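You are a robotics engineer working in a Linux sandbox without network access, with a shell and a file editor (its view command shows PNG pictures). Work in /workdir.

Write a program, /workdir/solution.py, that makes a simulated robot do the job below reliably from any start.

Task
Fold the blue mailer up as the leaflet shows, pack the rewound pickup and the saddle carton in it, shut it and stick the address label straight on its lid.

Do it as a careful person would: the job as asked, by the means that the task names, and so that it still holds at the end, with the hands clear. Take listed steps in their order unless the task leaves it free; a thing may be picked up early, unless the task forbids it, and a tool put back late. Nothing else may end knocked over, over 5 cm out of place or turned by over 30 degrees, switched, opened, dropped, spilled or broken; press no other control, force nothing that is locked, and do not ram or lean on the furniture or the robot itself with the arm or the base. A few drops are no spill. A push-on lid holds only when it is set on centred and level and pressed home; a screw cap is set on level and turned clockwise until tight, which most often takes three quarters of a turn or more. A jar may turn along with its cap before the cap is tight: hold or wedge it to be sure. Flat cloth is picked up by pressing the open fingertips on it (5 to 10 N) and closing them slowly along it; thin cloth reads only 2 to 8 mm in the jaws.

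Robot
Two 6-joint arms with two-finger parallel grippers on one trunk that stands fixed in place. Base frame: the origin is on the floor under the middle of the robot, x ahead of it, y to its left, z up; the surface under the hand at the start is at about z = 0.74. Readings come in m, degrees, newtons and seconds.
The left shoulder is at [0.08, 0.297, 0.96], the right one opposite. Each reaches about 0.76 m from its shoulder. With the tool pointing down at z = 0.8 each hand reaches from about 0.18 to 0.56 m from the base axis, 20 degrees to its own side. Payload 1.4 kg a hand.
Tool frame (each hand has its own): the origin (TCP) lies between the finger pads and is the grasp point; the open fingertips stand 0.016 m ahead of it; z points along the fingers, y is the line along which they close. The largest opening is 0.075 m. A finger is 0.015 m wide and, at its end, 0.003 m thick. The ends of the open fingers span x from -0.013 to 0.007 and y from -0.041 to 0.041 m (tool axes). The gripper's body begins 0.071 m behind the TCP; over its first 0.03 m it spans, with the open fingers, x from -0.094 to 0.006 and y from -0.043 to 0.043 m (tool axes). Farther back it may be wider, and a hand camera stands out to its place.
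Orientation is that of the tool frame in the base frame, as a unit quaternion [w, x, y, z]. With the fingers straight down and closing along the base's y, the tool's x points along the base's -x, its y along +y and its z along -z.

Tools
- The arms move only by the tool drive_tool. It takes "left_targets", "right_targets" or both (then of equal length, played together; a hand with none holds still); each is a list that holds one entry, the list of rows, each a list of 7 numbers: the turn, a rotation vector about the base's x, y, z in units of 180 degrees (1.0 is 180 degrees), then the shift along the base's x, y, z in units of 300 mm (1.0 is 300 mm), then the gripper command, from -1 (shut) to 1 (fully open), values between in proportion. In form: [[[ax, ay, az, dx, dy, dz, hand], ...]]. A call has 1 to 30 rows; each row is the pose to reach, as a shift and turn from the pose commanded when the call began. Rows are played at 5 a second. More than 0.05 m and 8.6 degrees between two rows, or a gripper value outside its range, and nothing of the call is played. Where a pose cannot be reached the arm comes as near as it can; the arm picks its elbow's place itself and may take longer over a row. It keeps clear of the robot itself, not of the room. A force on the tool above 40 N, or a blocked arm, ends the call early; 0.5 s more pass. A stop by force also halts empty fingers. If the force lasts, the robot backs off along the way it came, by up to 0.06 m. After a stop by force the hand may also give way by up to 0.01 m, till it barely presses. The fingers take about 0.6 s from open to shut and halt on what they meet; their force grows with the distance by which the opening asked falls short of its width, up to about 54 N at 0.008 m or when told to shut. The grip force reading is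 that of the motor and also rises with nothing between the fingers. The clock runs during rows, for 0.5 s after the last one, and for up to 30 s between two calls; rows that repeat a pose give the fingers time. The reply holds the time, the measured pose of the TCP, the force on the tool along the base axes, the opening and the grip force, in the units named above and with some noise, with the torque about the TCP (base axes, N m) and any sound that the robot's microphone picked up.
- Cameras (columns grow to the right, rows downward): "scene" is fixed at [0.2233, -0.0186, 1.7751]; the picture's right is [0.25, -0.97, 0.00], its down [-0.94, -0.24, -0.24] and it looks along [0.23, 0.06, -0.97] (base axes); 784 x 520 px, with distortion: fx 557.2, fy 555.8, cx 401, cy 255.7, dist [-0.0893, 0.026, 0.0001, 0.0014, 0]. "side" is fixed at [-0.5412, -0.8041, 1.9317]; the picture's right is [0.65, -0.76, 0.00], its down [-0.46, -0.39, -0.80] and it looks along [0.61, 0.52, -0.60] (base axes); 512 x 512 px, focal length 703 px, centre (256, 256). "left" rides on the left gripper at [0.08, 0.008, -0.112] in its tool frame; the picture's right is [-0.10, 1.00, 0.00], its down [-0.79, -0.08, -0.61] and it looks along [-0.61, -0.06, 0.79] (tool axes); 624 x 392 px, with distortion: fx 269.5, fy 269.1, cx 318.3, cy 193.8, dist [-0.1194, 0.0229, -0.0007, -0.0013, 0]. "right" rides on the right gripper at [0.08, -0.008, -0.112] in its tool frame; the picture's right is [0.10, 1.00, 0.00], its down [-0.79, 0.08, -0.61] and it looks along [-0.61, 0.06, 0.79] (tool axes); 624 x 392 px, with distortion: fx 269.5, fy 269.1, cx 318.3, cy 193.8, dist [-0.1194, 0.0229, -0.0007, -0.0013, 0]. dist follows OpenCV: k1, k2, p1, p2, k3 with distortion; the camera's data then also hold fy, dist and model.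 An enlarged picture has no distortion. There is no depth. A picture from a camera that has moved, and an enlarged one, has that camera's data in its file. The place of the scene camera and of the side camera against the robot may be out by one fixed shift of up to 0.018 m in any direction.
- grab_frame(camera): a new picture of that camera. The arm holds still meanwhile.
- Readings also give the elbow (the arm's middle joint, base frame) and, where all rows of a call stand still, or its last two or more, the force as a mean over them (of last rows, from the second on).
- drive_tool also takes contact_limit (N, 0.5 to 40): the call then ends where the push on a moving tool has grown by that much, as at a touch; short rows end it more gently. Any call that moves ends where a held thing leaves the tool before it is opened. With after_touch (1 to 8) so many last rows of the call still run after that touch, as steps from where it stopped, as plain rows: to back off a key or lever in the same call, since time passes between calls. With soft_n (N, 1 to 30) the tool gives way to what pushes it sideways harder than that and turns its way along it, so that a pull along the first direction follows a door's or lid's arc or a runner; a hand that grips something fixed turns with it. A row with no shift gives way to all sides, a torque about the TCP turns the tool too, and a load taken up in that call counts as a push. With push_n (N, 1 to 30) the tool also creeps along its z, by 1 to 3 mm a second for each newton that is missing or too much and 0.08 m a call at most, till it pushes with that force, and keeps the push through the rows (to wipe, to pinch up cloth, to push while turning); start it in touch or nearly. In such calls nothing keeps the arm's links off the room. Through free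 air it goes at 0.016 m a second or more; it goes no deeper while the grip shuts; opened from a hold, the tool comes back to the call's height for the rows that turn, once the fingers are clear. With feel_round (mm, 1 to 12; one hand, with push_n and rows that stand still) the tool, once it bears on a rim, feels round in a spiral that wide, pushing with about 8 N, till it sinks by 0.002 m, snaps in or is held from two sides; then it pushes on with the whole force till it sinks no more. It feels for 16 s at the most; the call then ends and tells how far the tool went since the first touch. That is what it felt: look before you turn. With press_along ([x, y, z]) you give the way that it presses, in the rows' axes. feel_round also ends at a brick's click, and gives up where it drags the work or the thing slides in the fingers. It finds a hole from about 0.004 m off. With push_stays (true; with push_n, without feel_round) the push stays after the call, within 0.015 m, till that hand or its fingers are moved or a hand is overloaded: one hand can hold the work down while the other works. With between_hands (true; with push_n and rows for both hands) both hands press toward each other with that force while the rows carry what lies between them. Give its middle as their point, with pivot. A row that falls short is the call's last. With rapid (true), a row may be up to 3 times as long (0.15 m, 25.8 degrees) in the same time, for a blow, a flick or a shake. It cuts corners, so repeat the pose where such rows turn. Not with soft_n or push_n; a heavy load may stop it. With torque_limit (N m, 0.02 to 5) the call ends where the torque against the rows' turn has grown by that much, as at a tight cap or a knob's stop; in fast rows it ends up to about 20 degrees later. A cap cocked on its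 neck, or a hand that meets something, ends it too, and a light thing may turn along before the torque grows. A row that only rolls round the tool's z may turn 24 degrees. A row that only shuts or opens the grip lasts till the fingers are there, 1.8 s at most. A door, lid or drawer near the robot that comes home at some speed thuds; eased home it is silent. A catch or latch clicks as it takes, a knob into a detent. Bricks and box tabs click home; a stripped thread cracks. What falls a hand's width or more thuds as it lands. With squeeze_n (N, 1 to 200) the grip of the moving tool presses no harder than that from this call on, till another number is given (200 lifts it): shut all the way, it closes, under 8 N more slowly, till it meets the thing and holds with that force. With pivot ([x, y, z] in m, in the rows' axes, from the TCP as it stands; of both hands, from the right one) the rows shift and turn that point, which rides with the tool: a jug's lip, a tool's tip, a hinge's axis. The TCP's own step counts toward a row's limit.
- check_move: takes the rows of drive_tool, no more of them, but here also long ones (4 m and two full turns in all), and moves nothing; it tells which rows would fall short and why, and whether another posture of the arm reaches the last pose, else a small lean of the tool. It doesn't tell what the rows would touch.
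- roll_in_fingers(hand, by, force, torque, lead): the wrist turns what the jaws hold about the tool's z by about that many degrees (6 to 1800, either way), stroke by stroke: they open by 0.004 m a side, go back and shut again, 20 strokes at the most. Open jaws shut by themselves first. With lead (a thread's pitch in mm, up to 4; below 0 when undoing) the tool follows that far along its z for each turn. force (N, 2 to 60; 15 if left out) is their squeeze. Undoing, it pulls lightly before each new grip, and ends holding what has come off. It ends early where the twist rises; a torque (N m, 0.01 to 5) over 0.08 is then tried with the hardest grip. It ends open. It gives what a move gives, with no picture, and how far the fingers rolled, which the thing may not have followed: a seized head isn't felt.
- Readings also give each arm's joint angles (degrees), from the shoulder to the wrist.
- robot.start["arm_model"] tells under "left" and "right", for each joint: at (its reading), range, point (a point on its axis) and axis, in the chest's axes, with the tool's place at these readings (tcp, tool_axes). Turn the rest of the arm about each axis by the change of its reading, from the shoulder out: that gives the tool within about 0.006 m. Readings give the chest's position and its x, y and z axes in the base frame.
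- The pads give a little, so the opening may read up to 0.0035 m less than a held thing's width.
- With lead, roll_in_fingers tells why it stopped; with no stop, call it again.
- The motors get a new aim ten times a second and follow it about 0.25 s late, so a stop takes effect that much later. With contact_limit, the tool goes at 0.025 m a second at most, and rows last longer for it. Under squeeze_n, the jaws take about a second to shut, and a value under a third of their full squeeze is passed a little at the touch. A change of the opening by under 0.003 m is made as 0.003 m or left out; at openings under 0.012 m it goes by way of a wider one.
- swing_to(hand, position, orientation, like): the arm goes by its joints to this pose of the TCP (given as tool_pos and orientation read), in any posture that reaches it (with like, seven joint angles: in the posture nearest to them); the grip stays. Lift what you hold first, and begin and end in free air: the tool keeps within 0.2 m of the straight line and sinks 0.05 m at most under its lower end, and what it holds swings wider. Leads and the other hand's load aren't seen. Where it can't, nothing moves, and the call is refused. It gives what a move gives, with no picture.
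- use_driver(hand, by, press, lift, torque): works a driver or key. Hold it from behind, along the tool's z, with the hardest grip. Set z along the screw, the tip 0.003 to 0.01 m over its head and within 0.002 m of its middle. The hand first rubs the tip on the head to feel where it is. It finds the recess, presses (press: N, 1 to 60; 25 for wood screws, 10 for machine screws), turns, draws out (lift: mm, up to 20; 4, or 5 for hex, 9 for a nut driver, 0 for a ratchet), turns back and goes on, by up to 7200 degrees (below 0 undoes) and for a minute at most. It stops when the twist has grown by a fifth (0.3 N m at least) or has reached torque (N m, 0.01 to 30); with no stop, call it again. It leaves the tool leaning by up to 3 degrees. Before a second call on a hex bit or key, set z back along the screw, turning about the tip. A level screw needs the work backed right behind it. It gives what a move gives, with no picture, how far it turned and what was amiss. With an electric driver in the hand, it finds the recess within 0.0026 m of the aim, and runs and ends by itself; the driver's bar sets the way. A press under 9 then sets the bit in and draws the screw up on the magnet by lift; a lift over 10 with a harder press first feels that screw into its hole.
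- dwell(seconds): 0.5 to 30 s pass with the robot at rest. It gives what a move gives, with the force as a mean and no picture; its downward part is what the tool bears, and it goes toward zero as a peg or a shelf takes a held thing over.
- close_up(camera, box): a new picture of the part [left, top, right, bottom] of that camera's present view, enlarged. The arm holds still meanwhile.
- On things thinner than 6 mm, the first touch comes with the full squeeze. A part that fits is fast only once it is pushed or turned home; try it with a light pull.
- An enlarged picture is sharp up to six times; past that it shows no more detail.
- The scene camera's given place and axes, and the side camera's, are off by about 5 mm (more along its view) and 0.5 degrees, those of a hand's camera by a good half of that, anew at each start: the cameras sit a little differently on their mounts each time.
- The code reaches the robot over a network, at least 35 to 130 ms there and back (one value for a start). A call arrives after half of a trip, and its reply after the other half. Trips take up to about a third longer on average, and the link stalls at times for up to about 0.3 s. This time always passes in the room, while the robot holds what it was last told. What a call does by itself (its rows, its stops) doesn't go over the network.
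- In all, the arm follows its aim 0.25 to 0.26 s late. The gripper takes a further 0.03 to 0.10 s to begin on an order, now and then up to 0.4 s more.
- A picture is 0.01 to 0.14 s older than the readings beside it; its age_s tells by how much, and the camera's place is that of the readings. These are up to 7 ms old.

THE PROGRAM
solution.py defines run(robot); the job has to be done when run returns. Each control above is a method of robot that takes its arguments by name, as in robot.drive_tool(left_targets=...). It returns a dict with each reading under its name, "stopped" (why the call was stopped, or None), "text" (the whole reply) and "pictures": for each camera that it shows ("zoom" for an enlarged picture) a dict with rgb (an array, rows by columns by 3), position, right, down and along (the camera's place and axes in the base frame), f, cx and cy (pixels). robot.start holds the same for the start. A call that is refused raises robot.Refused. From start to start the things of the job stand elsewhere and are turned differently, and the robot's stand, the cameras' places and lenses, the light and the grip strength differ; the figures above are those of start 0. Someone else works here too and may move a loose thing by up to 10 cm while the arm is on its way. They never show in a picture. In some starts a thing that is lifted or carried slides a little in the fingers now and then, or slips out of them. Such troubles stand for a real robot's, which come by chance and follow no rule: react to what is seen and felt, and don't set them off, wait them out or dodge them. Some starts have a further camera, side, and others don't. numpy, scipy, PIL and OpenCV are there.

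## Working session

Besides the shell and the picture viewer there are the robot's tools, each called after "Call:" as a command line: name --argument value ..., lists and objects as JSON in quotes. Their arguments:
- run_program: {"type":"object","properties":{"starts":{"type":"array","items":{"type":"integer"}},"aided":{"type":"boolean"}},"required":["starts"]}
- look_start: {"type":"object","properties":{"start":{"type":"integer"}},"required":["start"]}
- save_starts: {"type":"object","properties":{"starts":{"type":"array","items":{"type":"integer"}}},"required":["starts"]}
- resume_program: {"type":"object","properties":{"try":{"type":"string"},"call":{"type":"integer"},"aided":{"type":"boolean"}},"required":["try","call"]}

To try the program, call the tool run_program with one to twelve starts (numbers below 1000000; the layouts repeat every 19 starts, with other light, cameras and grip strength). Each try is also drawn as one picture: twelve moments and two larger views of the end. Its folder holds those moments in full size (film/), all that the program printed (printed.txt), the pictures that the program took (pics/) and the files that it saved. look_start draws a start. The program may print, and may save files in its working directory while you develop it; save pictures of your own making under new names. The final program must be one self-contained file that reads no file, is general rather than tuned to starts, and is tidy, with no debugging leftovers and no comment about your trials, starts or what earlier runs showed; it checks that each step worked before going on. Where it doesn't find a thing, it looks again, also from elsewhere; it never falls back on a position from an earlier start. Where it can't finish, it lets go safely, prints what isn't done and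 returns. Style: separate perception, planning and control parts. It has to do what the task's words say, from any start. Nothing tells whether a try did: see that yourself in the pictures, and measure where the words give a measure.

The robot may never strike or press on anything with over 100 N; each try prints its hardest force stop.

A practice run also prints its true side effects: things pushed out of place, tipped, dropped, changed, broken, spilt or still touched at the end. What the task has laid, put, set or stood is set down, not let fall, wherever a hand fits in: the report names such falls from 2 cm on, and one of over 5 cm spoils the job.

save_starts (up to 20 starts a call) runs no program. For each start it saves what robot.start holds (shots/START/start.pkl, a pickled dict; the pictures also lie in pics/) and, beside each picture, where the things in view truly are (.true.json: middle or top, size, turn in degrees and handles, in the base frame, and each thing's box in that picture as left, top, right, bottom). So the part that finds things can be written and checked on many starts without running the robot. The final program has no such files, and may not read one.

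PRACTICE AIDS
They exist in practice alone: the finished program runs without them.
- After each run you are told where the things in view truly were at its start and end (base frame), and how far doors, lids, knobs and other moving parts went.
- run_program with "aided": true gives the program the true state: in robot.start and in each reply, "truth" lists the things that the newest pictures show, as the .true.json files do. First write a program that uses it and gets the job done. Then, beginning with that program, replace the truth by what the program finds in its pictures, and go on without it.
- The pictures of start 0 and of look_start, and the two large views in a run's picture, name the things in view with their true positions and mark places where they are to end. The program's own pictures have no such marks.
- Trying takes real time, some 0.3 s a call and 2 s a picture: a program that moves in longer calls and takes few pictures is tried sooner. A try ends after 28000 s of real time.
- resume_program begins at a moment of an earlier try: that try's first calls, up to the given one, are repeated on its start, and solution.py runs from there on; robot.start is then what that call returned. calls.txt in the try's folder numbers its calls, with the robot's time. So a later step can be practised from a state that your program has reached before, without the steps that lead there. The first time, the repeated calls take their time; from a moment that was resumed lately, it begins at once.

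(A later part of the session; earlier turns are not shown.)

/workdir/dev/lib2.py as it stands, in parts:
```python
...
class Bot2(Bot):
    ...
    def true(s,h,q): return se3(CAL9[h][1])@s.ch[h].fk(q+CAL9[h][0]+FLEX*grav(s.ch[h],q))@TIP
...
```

```bash
cd /workdir; cat src/55_strokes.py src/60_control.py; for f in harness cal fake e15; do echo "#### $f"; cat dev/$f.py; done; cat dev/mk.sh dev/out.sh dev/mont.py
```

```text
# ======================================================================================
# Planning: the strokes that fold the card
# ======================================================================================

def all_attitudes():
    """The hand's axes for every lean up to 60 degrees and every roll."""
    leans = [np.eye(3)] + [turn((cos(way), sin(way), 0), 12 * ring) for ring in range(1, 6)
                           for way in np.arange(0, 360, 360 / (8, 12, 16, 24, 24)[ring - 1])]
    return np.array([lean @ turn(Z, roll) @ DOWN for lean in leans for roll in np.arange(0, 360, 22.5)])


ATTITUDES = all_attitudes()
LEANS = np.degrees(np.arccos(-ATTITUDES[:, 2, 2]))
LIFT_OPENING = 36.0


def tip_poses(mailer, point, *normals):
    """Poses of the shut fingers whose tip rests, at a point, on planes with these normals."""
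    axes = mailer.frame[:3, :3] @ ATTITUDES
    return pose(point + sum((np.abs(normal @ axes) @ (6.5, 3, 0))[:, None] * normal for normal in normals), axes)


def pinch_attitudes(mailer, closing, lean, pitches):
    """Axes of a hand that closes along a level direction, leaning against it and pitched about it."""
    closing = mailer.direction(*closing)
    across = np.cross(closing, Z)
    return np.array([turn(across, lean) @ turn(closing, pitch) @ np.c_[-sign * across, sign * closing, -Z]
                     for sign in (1, -1) for pitch in pitches])


def pad_poses(point, axes, inward, opening):
    """Poses that put the end of the outer finger's pad at a point."""
    closing = axes[:, :, 1] * np.sign(axes[:, :, 1] @ inward)[:, None]
    return pose(point + closing * opening / 2 + 6.5 * np.abs(axes[:, 2, :1]) * Z, axes)


def push_stop(mailer, panel, point, force=0.0, gap=0.0, touch=(), **more):
    """The shut fingers on a panel's outer face, at a point of the flat blank."""
    frame = mailer.panel_frames()[panel]
    poses = tip_poses(mailer, apply(frame, (*point, -gap)), -frame[:3, 2])
    return Stop(poses, mailer, force=force * frame[:3, 2], touch=(panel, *touch), **{"cost": LEANS ** 2 / 4000} | more)


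def lift_stroke(mailer, panel, edge, shares, angles):
    """Press the inside of a finger against a side edge and draw it up by friction.

    The creases in shares bend with it, each by its share of the angles."""
    inward = -PANELS[panel].outward
    pitches = np.arange(-24, 25, 8)
    axes = pinch_attitudes(mailer, inward, 11, pitches)
    inward = mailer.direction(*inward)
    common = dict(opening=LIFT_OPENING, cost=np.tile(pitches ** 2 / 200, 2), touch=("table", *shares))

    def stop(state, shift, force, speed):
        frame = state.panel_frames()[panel]
        poses = pad_poses(apply(frame, (*edge, 0)) + shift, axes, inward, LIFT_OPENING)
        return Stop(poses, state, force=force, speed=speed, **common)

    stops = [stop(mailer, 22 * Z - 5 * inward, 0 * Z, 50), stop(mailer, -5 * inward, -1.5 * Z, 30),
             stop(mailer, 0 * Z, 5 * inward - 0.7 * Z, 25)]
    for angle in angles:
        state = mailer.folded({name: share * angle for name, share in shares.items()})
        frame = state.panel_frames()[panel]
        along = -frame[:3, :3] @ PANELS[panel].outward
        press = np.interp(angle * sum(shares.values()), (15, 45), (5, 2))
        stops.append(stop(state, 0 * Z, press * along + 1.2 * frame[:3, 2], 20))
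    rested = mailer.sprung_back({name: share * angles[-1] for name, share in shares.items()})
    last = stop(state, 22 * Z - 8 * inward, 0 * Z, 50)
    last.mailer = rested
    return stops + [last]


def wall_stroke(mailer, wall, side, top):
    """Slip the shut fingers under an ear, on under the front or back wall, and turn that up to an angle."""
    s, w, radius = SIDE[side], 1 if wall == "back" else -1, 45.0
    ear, first = f"{side} {wall} ear", mailer.angles[wall]
    y = w * (HALF_DEPTH + radius)
    stops = []

    def add(angle, x, force, gap=0.0, speed=45):
        state = mailer.folded({wall: angle})
        stop = push_stop(state, wall, (s * x, y), force, gap, touch=("table", "lid"), ignore=(ear,), speed=speed)
        inner = state.panel_frames()[wall][:3, 2]
        rise = np.degrees(np.arcsin(-stop.poses[:, :3, 2] @ inner))
        outward = -stop.poses[:, :3, 2] @ mailer.direction(s, 0)
        stop.cost += np.where((rise > 45) | (rise > -15) & (outward < 0.55), np.inf, np.maximum(rise + 15, 0) ** 2 / 600)
        stops.append(stop)
        return stop

    if first < 8:
        for x, height, speed in ((142, 22, 50), (140, 1.0, 30), (115, 1.0, 40), (88, 1.0, 30)):
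            stop = add(0, x, 0, speed=speed)
            stop.poses = tip_poses(mailer, mailer.point(s * x, y, height), Z)
            stop.ignore = (ear, wall)
        stop.force = mailer.direction(-1.5 * s, 0)
        angles = [6, 13, 22, *np.arange(35, top - 5, 15), top]
    else:
        for x in (142, 105, 72):
            add(first, x, 0, gap=10)
        angles = [*np.arange(first, top - 5, 15), top]
    for angle in angles:
        x = np.interp(angle, (6, 22, 80, 125), (83, 70, 68, 45))
        stop = add(angle, x, mailer.torque(wall, angle) / radius + 1.5 * (angle == FULL_FOLD))
        stop.force = stop.force + mailer.direction(-1.5 * s, 0) * (angle < 15)
    peak = len(stops)
    rest = mailer.sprung_back({wall: top}, held=True).angles[wall]
    for angle in np.linspace(top, rest, 4)[1:]:
        add(angle, np.interp(angle, (80, 125), (68, 45)), 0, speed=70)
    for x in (80, 142):
        add(rest, x, 0, gap=12, speed=70)
    return stops, peak


def pin_stops(mailer, spots, force, opening=0.0):
    """Stops above and on the card for a hand that holds it down; spots are (x, y, cost)."""
    level = np.abs(ATTITUDES[:, 2, 1]) < 0.02 if opening else LEANS < 50
    cost = np.concatenate([LEANS[level] ** 2 / 1200 + extra for _, _, extra in spots])
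    poses = np.concatenate([tip_poses(mailer, mailer.point(x, y, CARD), Z)[level] for x, y, _ in spots])
    flat = [name for name in PANELS if abs(mailer.panel_frames()[name][2, 2]) > 0.995]
    return Stop(poses, mailer, opening, -force * Z, ("table", *flat), cost=cost, speed=30)


def plan_pin(arm, room, stop, states, others):
    """Choose a pinning pose that is clear of the other arm and of the mailer in all its states."""
    order = np.argsort(stop.cost)
    best = np.inf
    for first in range(0, len(order), 400):
        chosen = order[first:first + 400]
        if stop.cost[chosen[0]] > best:
            break
        cost = rate(arm, room, stop, chosen, others)
        for state in states:
            chosen, cost = chosen[np.isfinite(cost)], cost[np.isfinite(cost)]
            later = Stop(stop.poses[chosen], state, stop.opening, touch=stop.touch, cost=stop.cost[chosen])
            cost = np.maximum(cost, rate(arm, room, later, np.arange(len(chosen)), None))
        if cost.min(initial=np.inf) < best:
            best, stop.pose = cost.min(), stop.poses[chosen[cost.argmin()]]
    return best


# ======================================================================================
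# Control
# ======================================================================================

class Rig:
    """Drives the arms along true fingertip poses and takes calibrated pictures."""

    def __init__(self, robot):
        self.robot = robot
        self.reply = start = robot.start
        self.arms = {hand: Arm(hand, start["arm_model"][hand], start["chest position"]) for hand in HANDS}
        self.calibration = Calibration(self.arms)
        self.lenses = {name: View(picture) for name, picture in start["pictures"].items()}
        self.mounts = {hand: inverse(self.read_tip(hand)) @ self.lenses[hand].given for hand in HANDS}
        self.command = {hand: self.read_tip(hand) for hand in HANDS}
        self.grip = dict.fromkeys(HANDS, FULL_OPENING)
        self.sounds = []

    def read_tip(self, hand):
        w, x, y, z = self.reply[f"{hand}_orientation"]
        axes = Rotation.from_quat([x, y, z, w]).as_matrix()
        return pose(1000 * np.array(self.reply[f"{hand}_tool_pos"]), axes) @ TIP_IN_TOOL

    def motor(self, hand):
        return np.radians(np.array(self.reply[f"{hand}_joint angles"])[REAL_JOINTS])

    def tip(self, hand):
        """Where the fingertips truly are."""
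        arm = self.arms[hand]
        return arm.forward(arm.true_joints(arm.solve(self.read_tip(hand))[0]))

    def opening(self, hand):
        return 1000 * self.reply[f"{hand}_opening"]

    def force(self, hand):
        return np.array(self.reply[f"{hand}_wrist_force"])

    def balls(self, hand):
        return self.arms[hand].balls(self.arms[hand].solve(self.tip(hand))[0][None], self.opening(hand))

    def commanded(self, hand, stop):
        """The pose to command so that the fingertips truly come to a stop's pose and press with its force."""
        arm = self.arms[hand]
        q, slack = arm.solve(stop.pose)
        if slack < -12:
            raise Trouble(f"a pose is out of the {hand} arm's reach")
        return arm.forward(arm.motor_joints(q) + (arm.lead(q, stop.force) if stop.force.any() else 0))

    def follow(self, hand, stops, hold=1, **options):
        """Move a hand through stops; gives False if the robot cut the move short."""
        poses = np.array([self.command[hand]] + [self.commanded(hand, stop) for stop in stops])
        grips = np.array([self.grip[hand]] + [stop.opening for stop in stops])
        steps = np.array([stop.speed for stop in stops]) / 5
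        clock = np.r_[0, np.cumsum(1e-6 + np.max([
            np.linalg.norm(np.diff(poses[:, :3, 3], axis=0), axis=1) / np.minimum(steps, 42),
            np.linalg.norm(turn_between(poses[:-1], poses[1:]), axis=1) / np.minimum(steps * 0.6, 7.5),
            np.abs(np.diff(grips)) / (2 * steps)], 0))]
        times = np.linspace(0, clock[-1], int(np.ceil(clock[-1])) + 1)[1:]
        places = np.interp(np.r_[times, [clock[-1]] * hold], clock, np.arange(len(poses)))
        legs = np.minimum(places.astype(int), len(poses) - 2)
        grips = np.interp(places, np.arange(len(poses)), grips)
        poses = np.array([blend(poses[leg], poses[leg + 1], place - leg) for leg, place in zip(legs, places)])
        for first in range(0, len(poses), 30):
            part, grip = poses[first:first + 30], grips[first:first + 30]
            start, tools = self.command[hand] @ inverse(TIP_IN_TOOL), part @ inverse(TIP_IN_TOOL)
            rows = np.c_[turn_between(start, tools) / 180, (tools - start)[:, :3, 3] / 300, 2 * grip / FULL_OPENING - 1]
            self.reply = self.robot.drive_tool(**{f"{hand}_targets": [rows.tolist()]}, **options)
            self.command[hand], self.grip[hand] = part[-1], grip[-1]
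            if self.reply["stopped"] or "out of reach" in self.reply["text"]:
                self.command[hand] = self.read_tip(hand)
                return False
        return True

    def wait(self, seconds):
        self.reply = self.robot.dwell(seconds=seconds)

    def look(self, camera, around=None, radius=None):
        """A picture, enlarged to a ball round a point if one is given."""
        if around is None:
            self.reply = self.reply | self.robot.grab_frame(camera=camera)
            return self.placed(View(self.reply["pictures"][camera]), camera)
        lens = self.lenses[camera]
        frame = self.camera_frame(camera)
        half = radius * lens.focal[0] / np.linalg.norm(around - frame[:3, 3]) * lens.size / lens.size[1]
        half = np.clip(half, lens.size / 12, lens.size / 2 - 1)
        middle = np.clip(lens.project(around, frame), half, lens.size - half)
        self.reply = self.reply | self.robot.close_up(camera=camera, box=[int(v) for v in (*middle - half, *middle + half)])
        return self.placed(View(self.reply["pictures"]["zoom"]), camera)

    def camera_frame(self, camera):
        mount = small_motion(self.calibration.mounts.get(camera, np.zeros(6)))
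        return (self.tip(camera) @ self.mounts[camera] if camera in HANDS else self.lenses[camera].given) @ mount

    def placed(self, view, camera):
        if camera in HANDS:
            arm = self.arms[camera]
            view.hand, view.mount = camera, self.mounts[camera]
            view.motor = arm.solve(self.read_tip(camera))[0]
            view.sag = arm.sag(view.motor)
        view.frame = self.camera_frame(camera)
        return view


#### harness
# ---------------- dev harness
import signal, pickle, os, time, json
np.set_printoptions(precision=1, suppress=True, linewidth=200)
def watchdog(sec):
    def boom(*a): raise RuntimeError('watchdog')
    signal.signal(signal.SIGALRM,boom); signal.alarm(sec)
SHORT={n:''.join(w[0] for w in n.split()) if ' ' in n else n for n in CREASES}
def truth_name(n):
    return n.replace('blue mailer ','').replace('wall top','top').replace(' wall','').replace('lid wing','wing').replace(' flap','')
class Spy:
    def __init__(s,robot):
        s.robot=robot; s.start=robot.start; s.n=0; s.truth={}; s.fresh=set(); s.take(robot.start); s.Refused=getattr(robot,'Refused',Exception); s.hist=[]
    def take(s,r):
        if 'truth' in r:
            s.fresh=set()
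            for t in r['truth']: s.truth[truth_name(t['name'])]=t; s.fresh.add(truth_name(t['name']))
    def __getattr__(s,k):
        f=getattr(s.robot,k)
        def call(**kw):
            r=f(**kw); s.n+=1; s.take(r)
            if k!='check_move':
                extra=[l for l in r['text'].split('\n') if not l.startswith(('time','left_','right_','chest','left joints','right joints','taken')) and 'f, cx' not in l]
                if r['stopped'] or extra: print(f'  !![{s.n}]',r['stopped'],[e[:170] for e in extra])
            return r
        return call
    def frame(s):
        t=s.truth['blue mailer']; return flat_pose(t['centre'][0]*1000,t['centre'][1]*1000,t['yaw'],TABLE)
    def angles(s): return {k:t['now'] for k,t in s.truth.items() if 'now' in t and k in CREASES}
def rep(rig,M,tag=''):
    s=rig.robot; I=inverse(M); o=f'[{s.n}] {tag:9s}'
    for h in HANDS:
        t=rig.tip(h)
        if t[2,3]<880: o+=f' {h[0]}{np.round((I@t)[:3,3]).astype(int)}e{I[:3,:3]@(t-rig.aim(h))[:3,3]}F{I[:3,:3]@rig.force(h)}'.replace('  ',' ')
    if 'blue mailer' in s.truth:
        m=s.truth['blue mailer']; o+=f' M{np.round(apply(I,np.array(m["centre"])*1000)).astype(int)}y{wrap(m["yaw"]-yaw_of(M)):.0f}t{m["tilt"]}'
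    print(o,' '.join(f'{SHORT[k]}{"=" if k in s.fresh else "~"}{a:.0f}' for k,a in s.angles().items() if abs(a)>0.9))
def save(view,name): cv2.imwrite(name+'.jpg',view.rgb[:,:,::-1])
def checkpoint(obj,rig,name):
    spy=rig.robot; rig.robot=None; rig.reply={k:v for k,v in rig.reply.items() if k!='pictures'}
    sg=rig.calibration.sightings; rig.calibration.sightings=[]
    with open(f'ck_{name}.pkl','wb') as f: Pk(f).dump((obj,spy.n,spy.truth))
    rig.robot=spy; rig.calibration.sightings=sg; print(f'CHECKPOINT {name} call {spy.n}')
class Pk(pickle.Pickler):
    def persistent_id(s,o):
        if isinstance(o,type) and globals().get(o.__name__) is o and o.__module__ not in ('builtins',) and not o.__module__.startswith(('scipy','numpy')): return o.__name__
    def reducer_override(s,o):
        c=type(o)
        if globals().get(c.__name__) is c and not c.__module__.startswith(('scipy','numpy','builtins')):
            import copyreg; return copyreg._reconstructor,(c,object,None),o.__dict__
        return NotImplemented
class Un(pickle.Unpickler):
    def persistent_load(s,n): return globals()[n]
def restore(robot,path):
    obj,n,truth=Un(open(path,'rb')).load(); spy=Spy(robot); spy.n=n; spy.truth=truth|spy.truth; return obj,spy
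def tool(M,p,lean,cam):
    z=-unit(lean); x=np.asarray(cam,float); x=unit(x-z*(x@z))
    return M@pose(p,np.c_[x,np.cross(z,x),z])
#### cal
CALIBRATION_POSES = [(0, 0, 0, 0, 170), (25, 30, 80, -30, 110), (-20, -30, 70, 30, 120), (30, -25, -20, 0, 100),
                     (-15, 30, -70, 20, 120), (20, 0, -100, -20, 130), (-25, 0, 20, 40, 90), (35, 10, 110, 0, 90)]
OTHER={'left':'right','right':'left'}
class Job:
    def __init__(s,robot):
        s.rig=Rig(Spy(robot)); s.room=Room(); s.mailer=Mailer(pose((300,0,TABLE))); s.pinned={}
    def go(s,hand,goal,opening):
        rig=s.rig; t=time.time()
        route=plan_route(rig.arms[hand],s.room,s.mailer,(rig.tip(hand),rig.opening(hand)),(goal,opening),rig.balls(OTHER[hand]))
        if time.time()-t>1.5: print('route',round(time.time()-t,1))
        return rig.follow(hand,route)
    def park(s,hand,opening=0): s.go(hand,natural_pose(s.rig.arms[hand],(300,-SIDE[hand]*430,1000)),opening)
    def calibrate(s):
        rig=s.rig; cal=rig.calibration
        for h in HANDS: s.park(h,75)
        v=rig.look('scene'); blank,edges=read_blank(v,(330,0),240,np.arange(-150,-29,3))
        v=rig.look('scene',apply(blank,(0,60,0)),260); blank,edges=read_blank(v,blank[:2,3],9,[yaw_of(blank)]); cal.sightings.append((v,edges))
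        s.mailer=Mailer(blank); s.scene0=rig.look('scene')
        for h in HANDS:
            arm=rig.arms[h]
            for pitch,side,roll,x,z in CALIBRATION_POSES:
                for k in np.arange(1,0,-0.1):
                    p=apply(blank,(x,30,z+40*(1-k))); p[0]=max(p[0],300+40*(1-k))
                    T=natural_pose(arm,p,k*pitch,k*side*SIDE[h],k*roll*SIDE[h]); q,slack=arm.solve(T); c=arm.balls(q[None],75)
                    if slack>4 and s.room.slack(c,s.mailer)[0]>8 and (c[0,:,2]-BALL_RADII).min()>TABLE+60: break
                else: print('skip'); continue
                s.go(h,T,75); v=rig.look(h)
                cal.fingertips[h]+=[(v,*f) for f in open_fingertips(v)]
                got=read_blank(v,blank[:2,3],45,yaw_of(blank)+np.arange(-8,9,2))
                if got is None: print('none'); continue
                cal.sightings.append((v,got[1]))
            s.park(h)
        t=time.time(); blank=cal.solve(blank); s.mailer=Mailer(blank); s.fix=blank@inverse(rig.robot.frame())
        print('cal',[round(float(np.std(edge_errors(v,e,blank,cal.camera_frame(v)))),1) for v,e in cal.sightings])
        for h in HANDS:
            print(h,np.degrees(rig.arms[h].zero_error),cal.mounts[h]); cal.fingertips[h]=[]
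        print(cal.mounts['scene'],blank[:2,3],yaw_of(blank),'truth',(inverse(blank)@rig.robot.frame())[:2,3],yaw_of(inverse(blank)@rig.robot.frame()))
    def truth_blocks(s):
        T=s.rig.robot.truth
        for n in ('rewound pickup','saddle carton'):
            t=T[n]; s.room.blocks[n]=Block(s.fix@flat_pose(*np.array(t['centre'][:2])*1000,t['yaw'],748),np.array(t['size'])*1000)
        t=T['address label']; s.room.blocks['feeder']=Block(s.fix@flat_pose(*np.array(t['centre'][:2])*1000,t['yaw'],777.5)@pose((0,30.7,0)),(120,142,75))
    def sync(s,cam='scene',name=None,move=True):
        v=s.rig.look('scene',s.mailer.point(0,20,40),230) if cam=='scene' else s.rig.look(cam)
        if name: save(v,name)
        spy=s.rig.robot; F=s.fix@spy.frame(); d=inverse(s.mailer.frame)@F
        if move and (np.linalg.norm(d[:2,3])>1.6 or abs(yaw_of(d))>1.1): s.mailer=s.mailer.moved(F); print('  moved',d[:2,3],round(yaw_of(d),1))
        s.mailer=s.mailer.folded({k:a for k,a in spy.angles().items() if k in spy.fresh})
    def show(s,tag,hand,stop=None):
        rig=s.rig; spy=rig.robot; I=inverse(s.mailer.frame); T=I@rig.tip(hand); m=I@s.fix@spy.frame()
        e=I[:3,:3]@(rig.tip(hand)-stop.pose)[:3,3] if stop else ''
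        print(f'[{spy.n}] {tag:8s}{hand[0]}{np.round(T[:3,3]).astype(int)} e{e} F{I[:3,:3]@rig.force(hand)} M{np.round(m[:2,3]).astype(int)}y{yaw_of(m):.0f}t{spy.truth["blue mailer"]["tilt"]}'.replace('  ',' ').replace('[ ','['),
              ' '.join(f'{SHORT[k]}={a:.0f}' for k,a in spy.angles().items() if k in spy.fresh and abs(a-s.mailer.angles[k])>1.5))
    def attitude(s,stops):
        I=inverse(s.mailer.frame); f=lambda v: f'{np.degrees(np.arctan2(v[1],v[0])):.0f}'
        o=[f'{np.degrees(np.arccos(-T[2,2])):.0f}@{f(-T[:3,2])}c{f(T[:3,0])}' for T in (I@x.pose for x in stops)]
        return ' '.join(x if i==0 or x!=o[i-1] else '.' for i,x in enumerate(o))
    def unpin(s,hand):
        if hand in s.pinned:
            p=s.pinned.pop(hand); s.rig.follow(hand,[Stop(p.pose,s.mailer,p.opening,speed=40),Stop(pose(15*Z)@p.pose,s.mailer,p.opening)])
    def prepare(s,hand,stops,pin):
        rig=s.rig; arm=rig.arms[hand]; o=OTHER[hand]; t=time.time(); s.unpin(hand)
        c=plan_stroke(arm,s.room,stops); assert np.isfinite(c),'no stroke'
        swept=arm.balls(arm.solve(np.array([x.pose for x in stops]))[0],np.array([x.opening for x in stops]))
        pc=plan_pin(rig.arms[o],s.room,pin,[x.mailer for x in stops[2::2]],swept[::2]); assert np.isfinite(pc),'no pin'
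        print(f'plan {time.time()-t:.1f}s cost {c:.1f}',s.attitude(stops),f'| pin {pc:.1f}',apply(inverse(s.mailer.frame),pin.pose[:3,3]),s.attitude([pin]))
        old=s.pinned.get(o)
        if old is None or np.abs(old.pose-pin.pose).max()>0.01:
            s.unpin(o)
            if gaps(rig.balls(hand),rig.arms[o].balls(rig.arms[o].solve(pin.pose)[0][None],pin.opening))[0]<25: s.park(hand)
            s.go(o,pose(15*Z)@pin.pose,pin.opening); rig.follow(o,[Stop(pin.pose,s.mailer,pin.opening,-Z,speed=30),pin]); s.pinned[o]=pin; s.show('pin',o,pin)
        s.go(hand,stops[0].pose,stops[0].opening)
    def play(s,hand,stops,tag='',every=1):
        for i in range(0,len(stops),every):
            part=stops[i:i+every]; s.rig.follow(hand,part); s.show(f'{tag}{i+len(part)-1}',hand,part[-1])
def resume(robot,path):
    job,spy=restore(robot,'/workdir/runs/'+path); job.rig.robot=spy; job.rig.reply=robot.start; return job
#### fake
class Fake:
    """Perfect tracking, no physics, no pictures."""
    def __init__(s,n):
        import glob
        s.start=pickle.load(open(f'/workdir/shots/{n}/start.pkl','rb')); t={}
        for f in glob.glob(f'/workdir/shots/{n}/pics/*.true.json'):
            for x in json.load(open(f)): t[x['name']]=x
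        s.start['truth']=list(t.values()); s.r={k:v for k,v in s.start.items() if k not in('pictures','truth')}; s.r['text']=''; s.rows=0
    def drive_tool(s,**kw):
        for h in HANDS:
            if h+'_targets' in kw:
                rows=np.array(kw[h+'_targets'][0]); s.rows+=len(rows); r=rows[-1]; w,x,y,z=s.r[h+'_orientation']
                q=(Rotation.from_rotvec(r[:3]*np.pi)*Rotation.from_quat([x,y,z,w])).as_quat()
                s.r=s.r|{h+'_orientation':[q[3],*q[:3]],h+'_tool_pos':np.array(s.r[h+'_tool_pos'])+r[3:6]*.3,h+'_opening':(r[6]+1)*.0375}
        return s.r
    def dwell(s,seconds): s.rows+=5*seconds; return s.r
def fake_job(n):
    j=Job(Fake(n)); j.mailer=Mailer(j.rig.robot.frame()); j.fix=np.eye(4); j.truth_blocks()
    for h in HANDS: j.park(h)
    return j
#### e15
def run(robot):
    watchdog(900)
    j=Job(robot); j.calibrate(); j.truth_blocks(); checkpoint(j,j.rig,'cal')
    j.sync()
    pin=pin_stops(j.mailer,[(x,y,abs(x-20)/30+abs(y-10)/30) for x in (20,35,50) for y in (-10,10)],18)
    st=lift_stroke(j.mailer,'left back ear',(-127.5,76),{'left back ear':1},(6,14,24,34,42))
    j.prepare('left',st,pin); j.sync('left'); j.play('left',st[1:],'lift'); j.sync('left','a')
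    checkpoint(j,j.rig,'ear')
    st,peak=wall_stroke(j.mailer,'back','left',100)
    j.prepare('left',st,pin); j.sync('left','b'); j.play('left',st[1:peak],'wall'); j.sync('left','c',move=False); j.rig.wait(8); j.play('left',st[peak:],'out',2); j.sync('scene','d')
    checkpoint(j,j.rig,'back')
#!/bin/bash
cd /workdir; cat src/*.py dev/harness.py "$@" > solution.py; python3 -m py_compile solution.py; date +%T
#!/bin/bash
cd /workdir; n=$(ls -d runs/* | tail -1 | cut -c1-8); for d in ${n}_*; do echo "== $d"; cut -c1-${1:-250} $d/printed.txt | tail -${2:-70}; done; date +%T
import sys,cv2,numpy as np,os
out,cols,w=sys.argv[1],int(sys.argv[2]),int(sys.argv[3]); fs=sys.argv[4:]
ims=[]
for f in fs:
    im=cv2.imread(f)
    if im is None: print('missing',f); continue
    h=int(w*2/3); s=min(w/im.shape[1],h/im.shape[0]); im=cv2.resize(im,None,fx=s,fy=s,interpolation=cv2.INTER_AREA)
    g=float(os.environ.get('G',1))
    if g!=1: im=(255*(im/255.)**g).astype(np.uint8)
    c=np.zeros((h,w,3),np.uint8); c[:im.shape[0],:im.shape[1]]=im[:h,:w]
    cv2.putText(c,os.path.basename(f)[:-4],(5,18),0,0.6,(0,0,255),2); ims.append(c)
while len(ims)%cols: ims.append(np.zeros_like(ims[0]))
cv2.imwrite(out,np.vstack([np.hstack(ims[i:i+cols]) for i in range(0,len(ims),cols)]))
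```

View /workdir/start0/pics/000_scene.png

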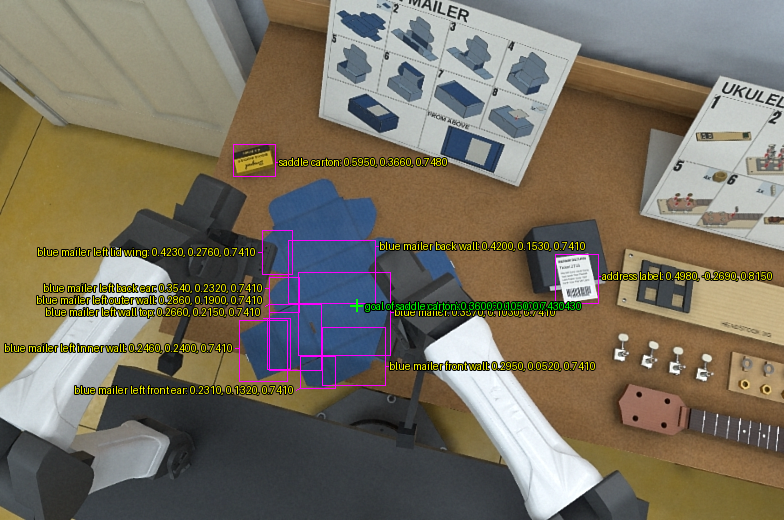

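```bash
cd /workdir; sed -i "s/for x in json.load(open(f)): t\[x\['name'\]\]=x/d=json.load(open(f))\n            for x in (d if isinstance(d,list) else d.get('things',d)): t[x['name']]=x/" dev/fake.py; python3 -c "
import json,glob
d=json.load(open(glob.glob('/workdir/shots/10/pics/*scene.true.json')[0])); print(type(d), list(d)[:5] if isinstance(d,dict) else d[0])"; cat /tmp/t.py; dev/mk.sh dev/cal.py dev/e15.py; timeout 300 python3 /tmp/t.py
```

```text
<class 'dict'> ['time_s', 'things']
exec(open('/workdir/solution.py').read()); exec(open('/workdir/dev/fake.py').read())
print({k:round(p.stiffness,2) for k,p in PANELS.items()})
j=fake_job(10)
pin=pin_stops(j.mailer,[(x,y,abs(x-20)/30+abs(y-10)/30) for x in (20,35,50) for y in (-10,10)],18)
st=lift_stroke(j.mailer,'left back ear',(-127.5,76),{'left back ear':1},(6,14,24,34,42))
j.prepare('left',st,pin); j.rig.follow('left',st); j.mailer=st[-1].mailer
st,peak=wall_stroke(j.mailer,'back','left',100)
j.prepare('left',st,pin); print(j.rig.robot.robot.rows/5)
20:45:07
{'base': 0.0, 'front': np.float64(3.36), 'back': np.float64(3.36), 'lid': np.float64(3.05), 'tuck': np.float64(2.83), 'left front ear': np.float64(1.1), 'left back ear': np.float64(1.1), 'left outer': np.float64(2.22), 'left top': np.float64(2.05), 'left inner': np.float64(2.03), 'left wing': np.float64(1.89), 'right front ear': np.float64(1.1), 'right back ear': np.float64(1.1), 'right outer': np.float64(2.22), 'right top': np.float64(2.05), 'right inner': np.float64(2.03), 'right wing': np.float64(1.89)}
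  !![1] None ['']
  !![2] None ['']
plan 0.1s cost 0.0 11@-180c-90 . . . . . . . . | pin 0.0 [20.  10.   2.6] 0@-180c-180
  !![3] None ['']
  !![4] None ['']
[4] pin   r[40 -24 -25] e[19.7 -34.4 -28. ] F[1.1 -0.5 -0.4] M[0 0]y0t0 
  !![5] None ['']
  !![6] None ['']
plan 0.2s cost 5.8 60@-165c-83 . . . . 60@-165c-71 60@-150c-52 . 60@-165c-59 . 60@165c-84 . . . 60@-165c-59 60@180c-78 . | pin 0.3 [20.  10.   3.7] 12@-90c22
  !![7] None ['']
20.0
```

Call:
run_program --starts '[10]' --aided true

```text
start 10: the program ran to its end; ended at 122 s after 64 calls; force stops 0; side effects: ret box is still touched; picture: runs/017_start10/film.png
truly, at the start (base frame, m): blue mailer middle [0.341, -0.142, 0.741], turned -83.0 degrees; rewound pickup middle [0.349, 0.169, 0.748], turned 118.0 degrees; blue mailer inside top [0.345, -0.142, 0.743], turned -83.0 degrees; saddle carton middle [0.472, 0.221, 0.748], turned 7.0 degrees; address label middle [0.416, -0.404, 0.815], turned -108.0 degrees; blue mailer right wall top middle [0.358, -0.286, 0.741], turned to -0.0 degrees (shut 90.0, open 0.0); blue mailer right inner wall middle [0.362, -0.317, 0.741], turned to -0.0 degrees (shut 90.0, open 0.0); blue mailer right outer wall middle [0.355, -0.254, 0.741], turned to -0.0 degrees (shut 90.0, open 0.0); blue mailer right back ear middle [0.432, -0.234, 0.741], turned to 0.0 degrees (shut 90.0, open 0.0); blue mailer right front ear middle [0.275, -0.253, 0.741], turned to -0.0 degrees (shut 90.0, open 0.0); label feeder middle [0.457, -0.417, 0.777], turned -108.0 degrees; blue mailer left inner wall middle [0.32, 0.033, 0.741], turned to -0.0 degrees (shut 90.0, open 0.0); blue mailer left wall top middle [0.324, 0.002, 0.741], turned to -0.0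 degrees (shut 90.0, open 0.0); blue mailer right lid wing middle [0.511, -0.216, 0.741], turned to 0.0 degrees (shut 90.0, open 0.0); blue mailer back wall middle [0.421, -0.133, 0.741], turned to -0.0 degrees (shut 90.0, open 0.0); blue mailer front wall middle [0.262, -0.152, 0.741], turned to 0.0 degrees (shut 90.0, open 0.0)
truly, at the end (base frame, m): blue mailer middle [0.341, -0.142, 0.741], turned -83.0 degrees; rewound pickup middle [0.349, 0.169, 0.748], turned 118.0 degrees; blue mailer inside top [0.345, -0.142, 0.743], turned -83.0 degrees; saddle carton middle [0.472, 0.221, 0.748], turned 7.0 degrees; address label middle [0.416, -0.404, 0.815], turned -108.0 degrees; blue mailer left back ear middle [0.408, -0.031, 0.742], turned to 0.3 degrees (shut 90.0, open 0.0); blue mailer back wall middle [0.421, -0.133, 0.741], turned to 0.0 degrees (shut 90.0, open 0.0); blue mailer right outer wall middle [0.354, -0.254, 0.741], turned to 0.0 degrees (shut 90.0, open 0.0); blue mailer front wall middle [0.262, -0.152, 0.741], turned to 0.0 degrees (shut 90.0, open 0.0); blue mailer left lid wing middle [0.489, -0.031, 0.742], turned to -0.0 degrees (shut 90.0, open 0.0); blue mailer left wall top middle [0.324, 0.002, 0.742], turned to -0.0 degrees (shut 90.0, open 0.0); blue mailer left inner wall middle [0.321, 0.033, 0.742], turned to -0.0 degrees (shut 90.0, open 0.0); blue mailer right back ear middle [0.432, -0.235, 0.742], turned to 0.0 degrees (shut 90.0, open 0.0); blue mailer left outer wall middle [0.328, -0.03, 0.741], turned to 0.0 degrees (shut 90.0, open 0.0); blue mailer right front ear middle [0.275, -0.253, 0.742], turned to 0.0 degrees (shut 90.0, open 0.0); blue mailer right wall top middle [0.358, -0.286, 0.742], turned to -0.0 degrees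 (shut 90.0, open 0.0)
truly, parts that move: blue mailer right wall top turns from 90 (shut) to 0 (open) degrees: -0 at the start, -0 to -0 on the way, -0 at the end; blue mailer right inner wall turns from 90 (shut) to 0 (open) degrees: -0 at the start, -0 to -0 on the way, -0 at the end; blue mailer right outer wall turns from 90 (shut) to 0 (open) degrees: -0 at the start, -0 to -0 on the way, 0 at the end; blue mailer right back ear turns from 90 (shut) to 0 (open) degrees: 0 at the start, 0 to 0 on the way, 0 at the end; blue mailer right front ear turns from 90 (shut) to 0 (open) degrees: -0 at the start, -0 to -0 on the way, 0 at the end; blue mailer left inner wall turns from 90 (shut) to 0 (open) degrees: -0 at the start, -0 to -0 on the way, -0 at the end; blue mailer left wall top turns from 90 (shut) to 0 (open) degrees: -0 at the start, -0 to -0 on the way, -0 at the end; blue mailer right lid wing turns from 90 (shut) to 0 (open) degrees: 0 at the start, 0 to 0 on the way, 0 at the end
skip
skip
skip
skip
cal [0.3, 0.4, 0.4, 0.5, 0.5, 0.5, 0.8, 0.5, 0.5, 0.6, 0.5, 0.7, 0.8]
left [-0.  -1.3  1.9  0.2  0.7  1.1] [-0.1  1.9  1.4 -0.  -0.2  0.1]
right [-0.5 -0.9  1.   0.8 -1.4  4.9] [-0.7 -1.8  0.5  0.2 -0.3 -0. ]
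[-9.3 -1.   6.8 -0.  -0.2  0.2] [ 332.  -137.7] -83.35351629517743 truth [5.3 8.4] 0.35351629517741695
CHECKPOINT cal call 31
plan 0.1s cost 0.0 11@180c-90 . . . . . . . . | pin 0.0 [20.  10.   2.6] 0@-180c-158
[34] pin   r[21 9 0] e[1.4 -1.4 -2.3] F[-0. -0.4 16.8] M[0 0]y0t0 
[37] lift0  l[-118  75  2] e[-3.4 -1.2 -1.7] F[-0.9 -0.7 1.7] M[0 0]y0t0 
[38] lift1  l[-105  76  4] e[4.8 0. 0.8] F[-11.1 -5.6  0.1] M[0 0]y0t0 
[39] lift2  l[-105  77  7] e[4.6 0.7 -1.1] F[-2.7 1.3 -0.2] M[0 0]y0t0 lbe=3
[40] lift3  l[-80 81 23] e[28.2 5.2 8.4] F[0.6 0.6 -1. ] M[0 0]y0t0 
[41] lift4  l[-82 79 27] e[23.9 2.7 3.9] F[-1.6 -1.4 -1.3] M[0 0]y0t0 
[42] lift5  l[-85 79 33] e[17.  2.8 2.7] F[-0.9 0.2 -0.5] M[0 0]y0t0 
[43] lift6  l[-86 77 37] e[12.6 1.3 1. ] F[-7.2 -6.2 0. ] M[0 0]y0t0 
[44] lift7  l[-105  76  56] e[1.9 -0.5 -1.9] F[2.8 2.1 0.7] M[0 0]y0t0 
CHECKPOINT ear call 45
plan 0.2s cost 5.8 60@-165c-83 . . . . 60@-165c-71 60@-150c-52 . 60@-165c-59 . 60@165c-84 . . . 60@-165c-59 60@180c-78 . | pin 0.3 [20.  10.   3.7] 12@-90c22
[48] wall0  l[-141  96  5] e[-1.3 -0.6 -0.2] F[-0.6 -1.9 1.7] M[0 0]y0t0 
[49] wall1  l[-117  97  5] e[-2.2 0.6 -0.3] F[-2.7 -2.9 3.8] M[0 0]y0t0 
[50] wall2  l[-83 96 11] e[4.5 -0.5 6.1] F[-1.3 0.1 0. ] M[0 0]y0t0 
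[51] wall3  l[-77 96 10] e[5.6 -0.4 8.8] F[-0.9 -1.1 1.8] M[0 0]y0t0 
[52] wall4  l[-69 97 17] e[8.3 0.3 11.6] F[-2.9 -3.4 3.1] M[0 0]y0t0 
[53] wall5  l[-67 96 16] e[3. 0.2 3.5] F[-0.5 1.4 0.4] M[0 0]y0t0 
[54] wall6  l[-64 91 28] e[5.3 -1.  6. ] F[0.2 0.4 -2.5] M[0 0]y0t0 
[55] wall7  l[-64 75 37] e[5.3 -10.7  5.7] F[-0.4 -1.7 3.3] M[0 0]y0t0 
[56] wall8  l[-65 63 38] e[4. -14.6 -0.9] F[0.4 1.5 -1.9] M[0 0]y0t0 
[57] wall9  l[-67 48 45] e[1.2 -19.4  0.6] F[-0.5 -2.4 0.9] M[0 0]y0t0 
[58] wall10 l[-62 28 38] e[-4.1 -23.3 -9.5] F[0. -1.3 -0.7] M[0 0]y0t0 
[61] out1  l[-66 73 43] e[1.5 -1.3 2.4] F[-1.1 -2.5 0.5] M[0 0]y0t0 
[62] out3  l[-80 94 29] e[0.1 0. 1.9] F[0.3 -1.  2.7] M[0 0]y0t0 
[63] out4  l[-141  93  24] e[0.9 -1.1 -2.3] F[1.3 1. -1. ] M[0 0]y0t0 
CHECKPOINT back call 64
```

```bash
cd /workdir; ls runs/017_start10 runs/017_start10/pics | head -80; cat dev/e13.py dev/e12.py | head -60
```

```text
runs/017_start10:
a.jpg
b.jpg
c.jpg
calls.txt
ck_back.pkl
ck_cal.pkl
ck_ear.pkl
d.jpg
film
film.png
pics
printed.txt
solution.py

runs/017_start10/pics:
000_left.json
000_left.png
000_right.json
000_right.png
000_scene.json
000_scene.png
000_side.json
000_side.png
004_scene.json
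004_scene.png
005_zoom.json
005_zoom.png
006_scene.json
006_scene.png
009_left.json
009_left.png
011_left.json
011_left.png
014_left.json
014_left.png
017_left.json
017_left.png
021_right.json
021_right.png
024_right.json
024_right.png
026_right.json
026_right.png
029_right.json
029_right.png
031_right.json
031_right.png
034_right.json
034_right.png
036_right.json
036_right.png
039_right.json
039_right.png
042_zoom.json
042_zoom.png
047_left.json
047_left.png
058_left.json
058_left.png
061_left.json
061_left.png
076_left.json
076_left.png
082_zoom.json
082_zoom.png
def run(robot):
    watchdog(600)
    (rig,M),spy=restore(robot,'/workdir/runs/014_start10/ck_f.pkl'); rig.robot=spy; rig.reply=robot.start
    M=M@pose((9.5,2.9,0))
    def lf(x,z,lean,y=0): return tool(M,[x,y,z],[-np.tan(np.radians(lean)),0,1],[0,-1,0])
    def rp(t):
        p=(inverse(M)@rig.tip('left'))[:3,3]; a=spy.angles()
        print(f'[{spy.n}] {t:10s}',p,'F',inverse(M)[:3,:3]@rig.force('left'),[round(a['left '+k],1) for k in ('outer','top','inner')],apply(inverse(M),spy.frame()[:3,3])[:2])
    pin=lambda x,z,l=0.25: tool(M,[x,0,z],[l,0.0,1],[0,-1,0])
    rig.drive({'right':[pin(60,20),pin(70,20,.7),pin(70,-12,.7)]})
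    rig.look('scene')
    rig.drive({'left':[lf(-170,40,40),lf(-170,150,10),lf(-55,150,0),lf(-55,112,0)]},speed=80); rp('in')
    def face(a,r=112): return lf(-83.3-r*cos(a),4+r*sin(a),0)
    for top in (85,75,60,45,30,15,-3):
        rig.drive({'left':[face(top)]},speed=60,hold=3); rp(f'push{top}')
        if top in (45,):
            rig.drive({'left':[face(a) for a in (60,80,100)]},speed=60,hold=3); rp(f'back')
            rig.drive({'left':[face(a) for a in (80,60,45)]},speed=60)
    rig.drive({'left':[face(a) for a in (20,40,60,80,100)]},speed=60,hold=3); rp(f'back')
    rig.drive({'left':[face(a) for a in (80,60,40,20,-3)]},speed=60,hold=3); rig.reply=rig.robot.dwell(seconds=20); rp(f'again')
    rig.drive({'left':[face(a) for a in (20,40,60,80,100)]},speed=60,hold=3); rp(f'back')
    rig.reply=rig.robot.dwell(seconds=20); rp(f'wait')
def run(robot):
    watchdog(600)
    (rig,M),spy=restore(robot,'/workdir/runs/013_start10/ck_e.pkl'); rig.robot=spy; rig.reply=robot.start
    op=0
    def lf(x,z,lean,y=0): return tool(M,[x,y,z],[-np.tan(np.radians(lean)),0,1],[0,-1,0])
    def rp(t):
        p=(inverse(M)@rig.tip('left'))[:3,3]; a=spy.angles()
        print(f'[{spy.n}] {t:10s}',p,'F',inverse(M)[:3,:3]@rig.force('left'),[round(a['left '+k],1) for k in ('outer','top','inner')],apply(inverse(M),spy.frame()[:3,3])[:2])
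    pin=lambda x,z: tool(M,[x,0,z],[0.25,0.0,1],[0,-1,0])
    rig.drive({'right':[pin(30,20),pin(68,20),pin(68,-15)]})
    rig.look('scene')
    def face(a,r=48,o=3): return lf(-83.3-r*cos(a)-o*sin(a),1.3+r*sin(a)-o*cos(a),50)
    cur=25
    for top,wait in ((130,20),(130,0),(130,0),(145,0),(160,0),(175,0),(190,0),(190,10)):
        rig.drive({'left':[face(a) for a in np.arange(cur,top+1,3)]+[face(top)]},speed=80,hold=3); rp(f'push{top}')
        if wait: rig.reply=rig.robot.dwell(seconds=wait); rp('wait')
        if top==175: save(rig.look('left'),'h1')
        rig.drive({'left':[face(a) for a in np.arange(top,cur-1,-3)]},speed=80); rp(f'back')
    for s in (5,30):
        rig.reply=rig.robot.dwell(seconds=s); rp('wait')
    save(rig.look('left'),'h2')
    checkpoint((rig,M),rig,'f')
```

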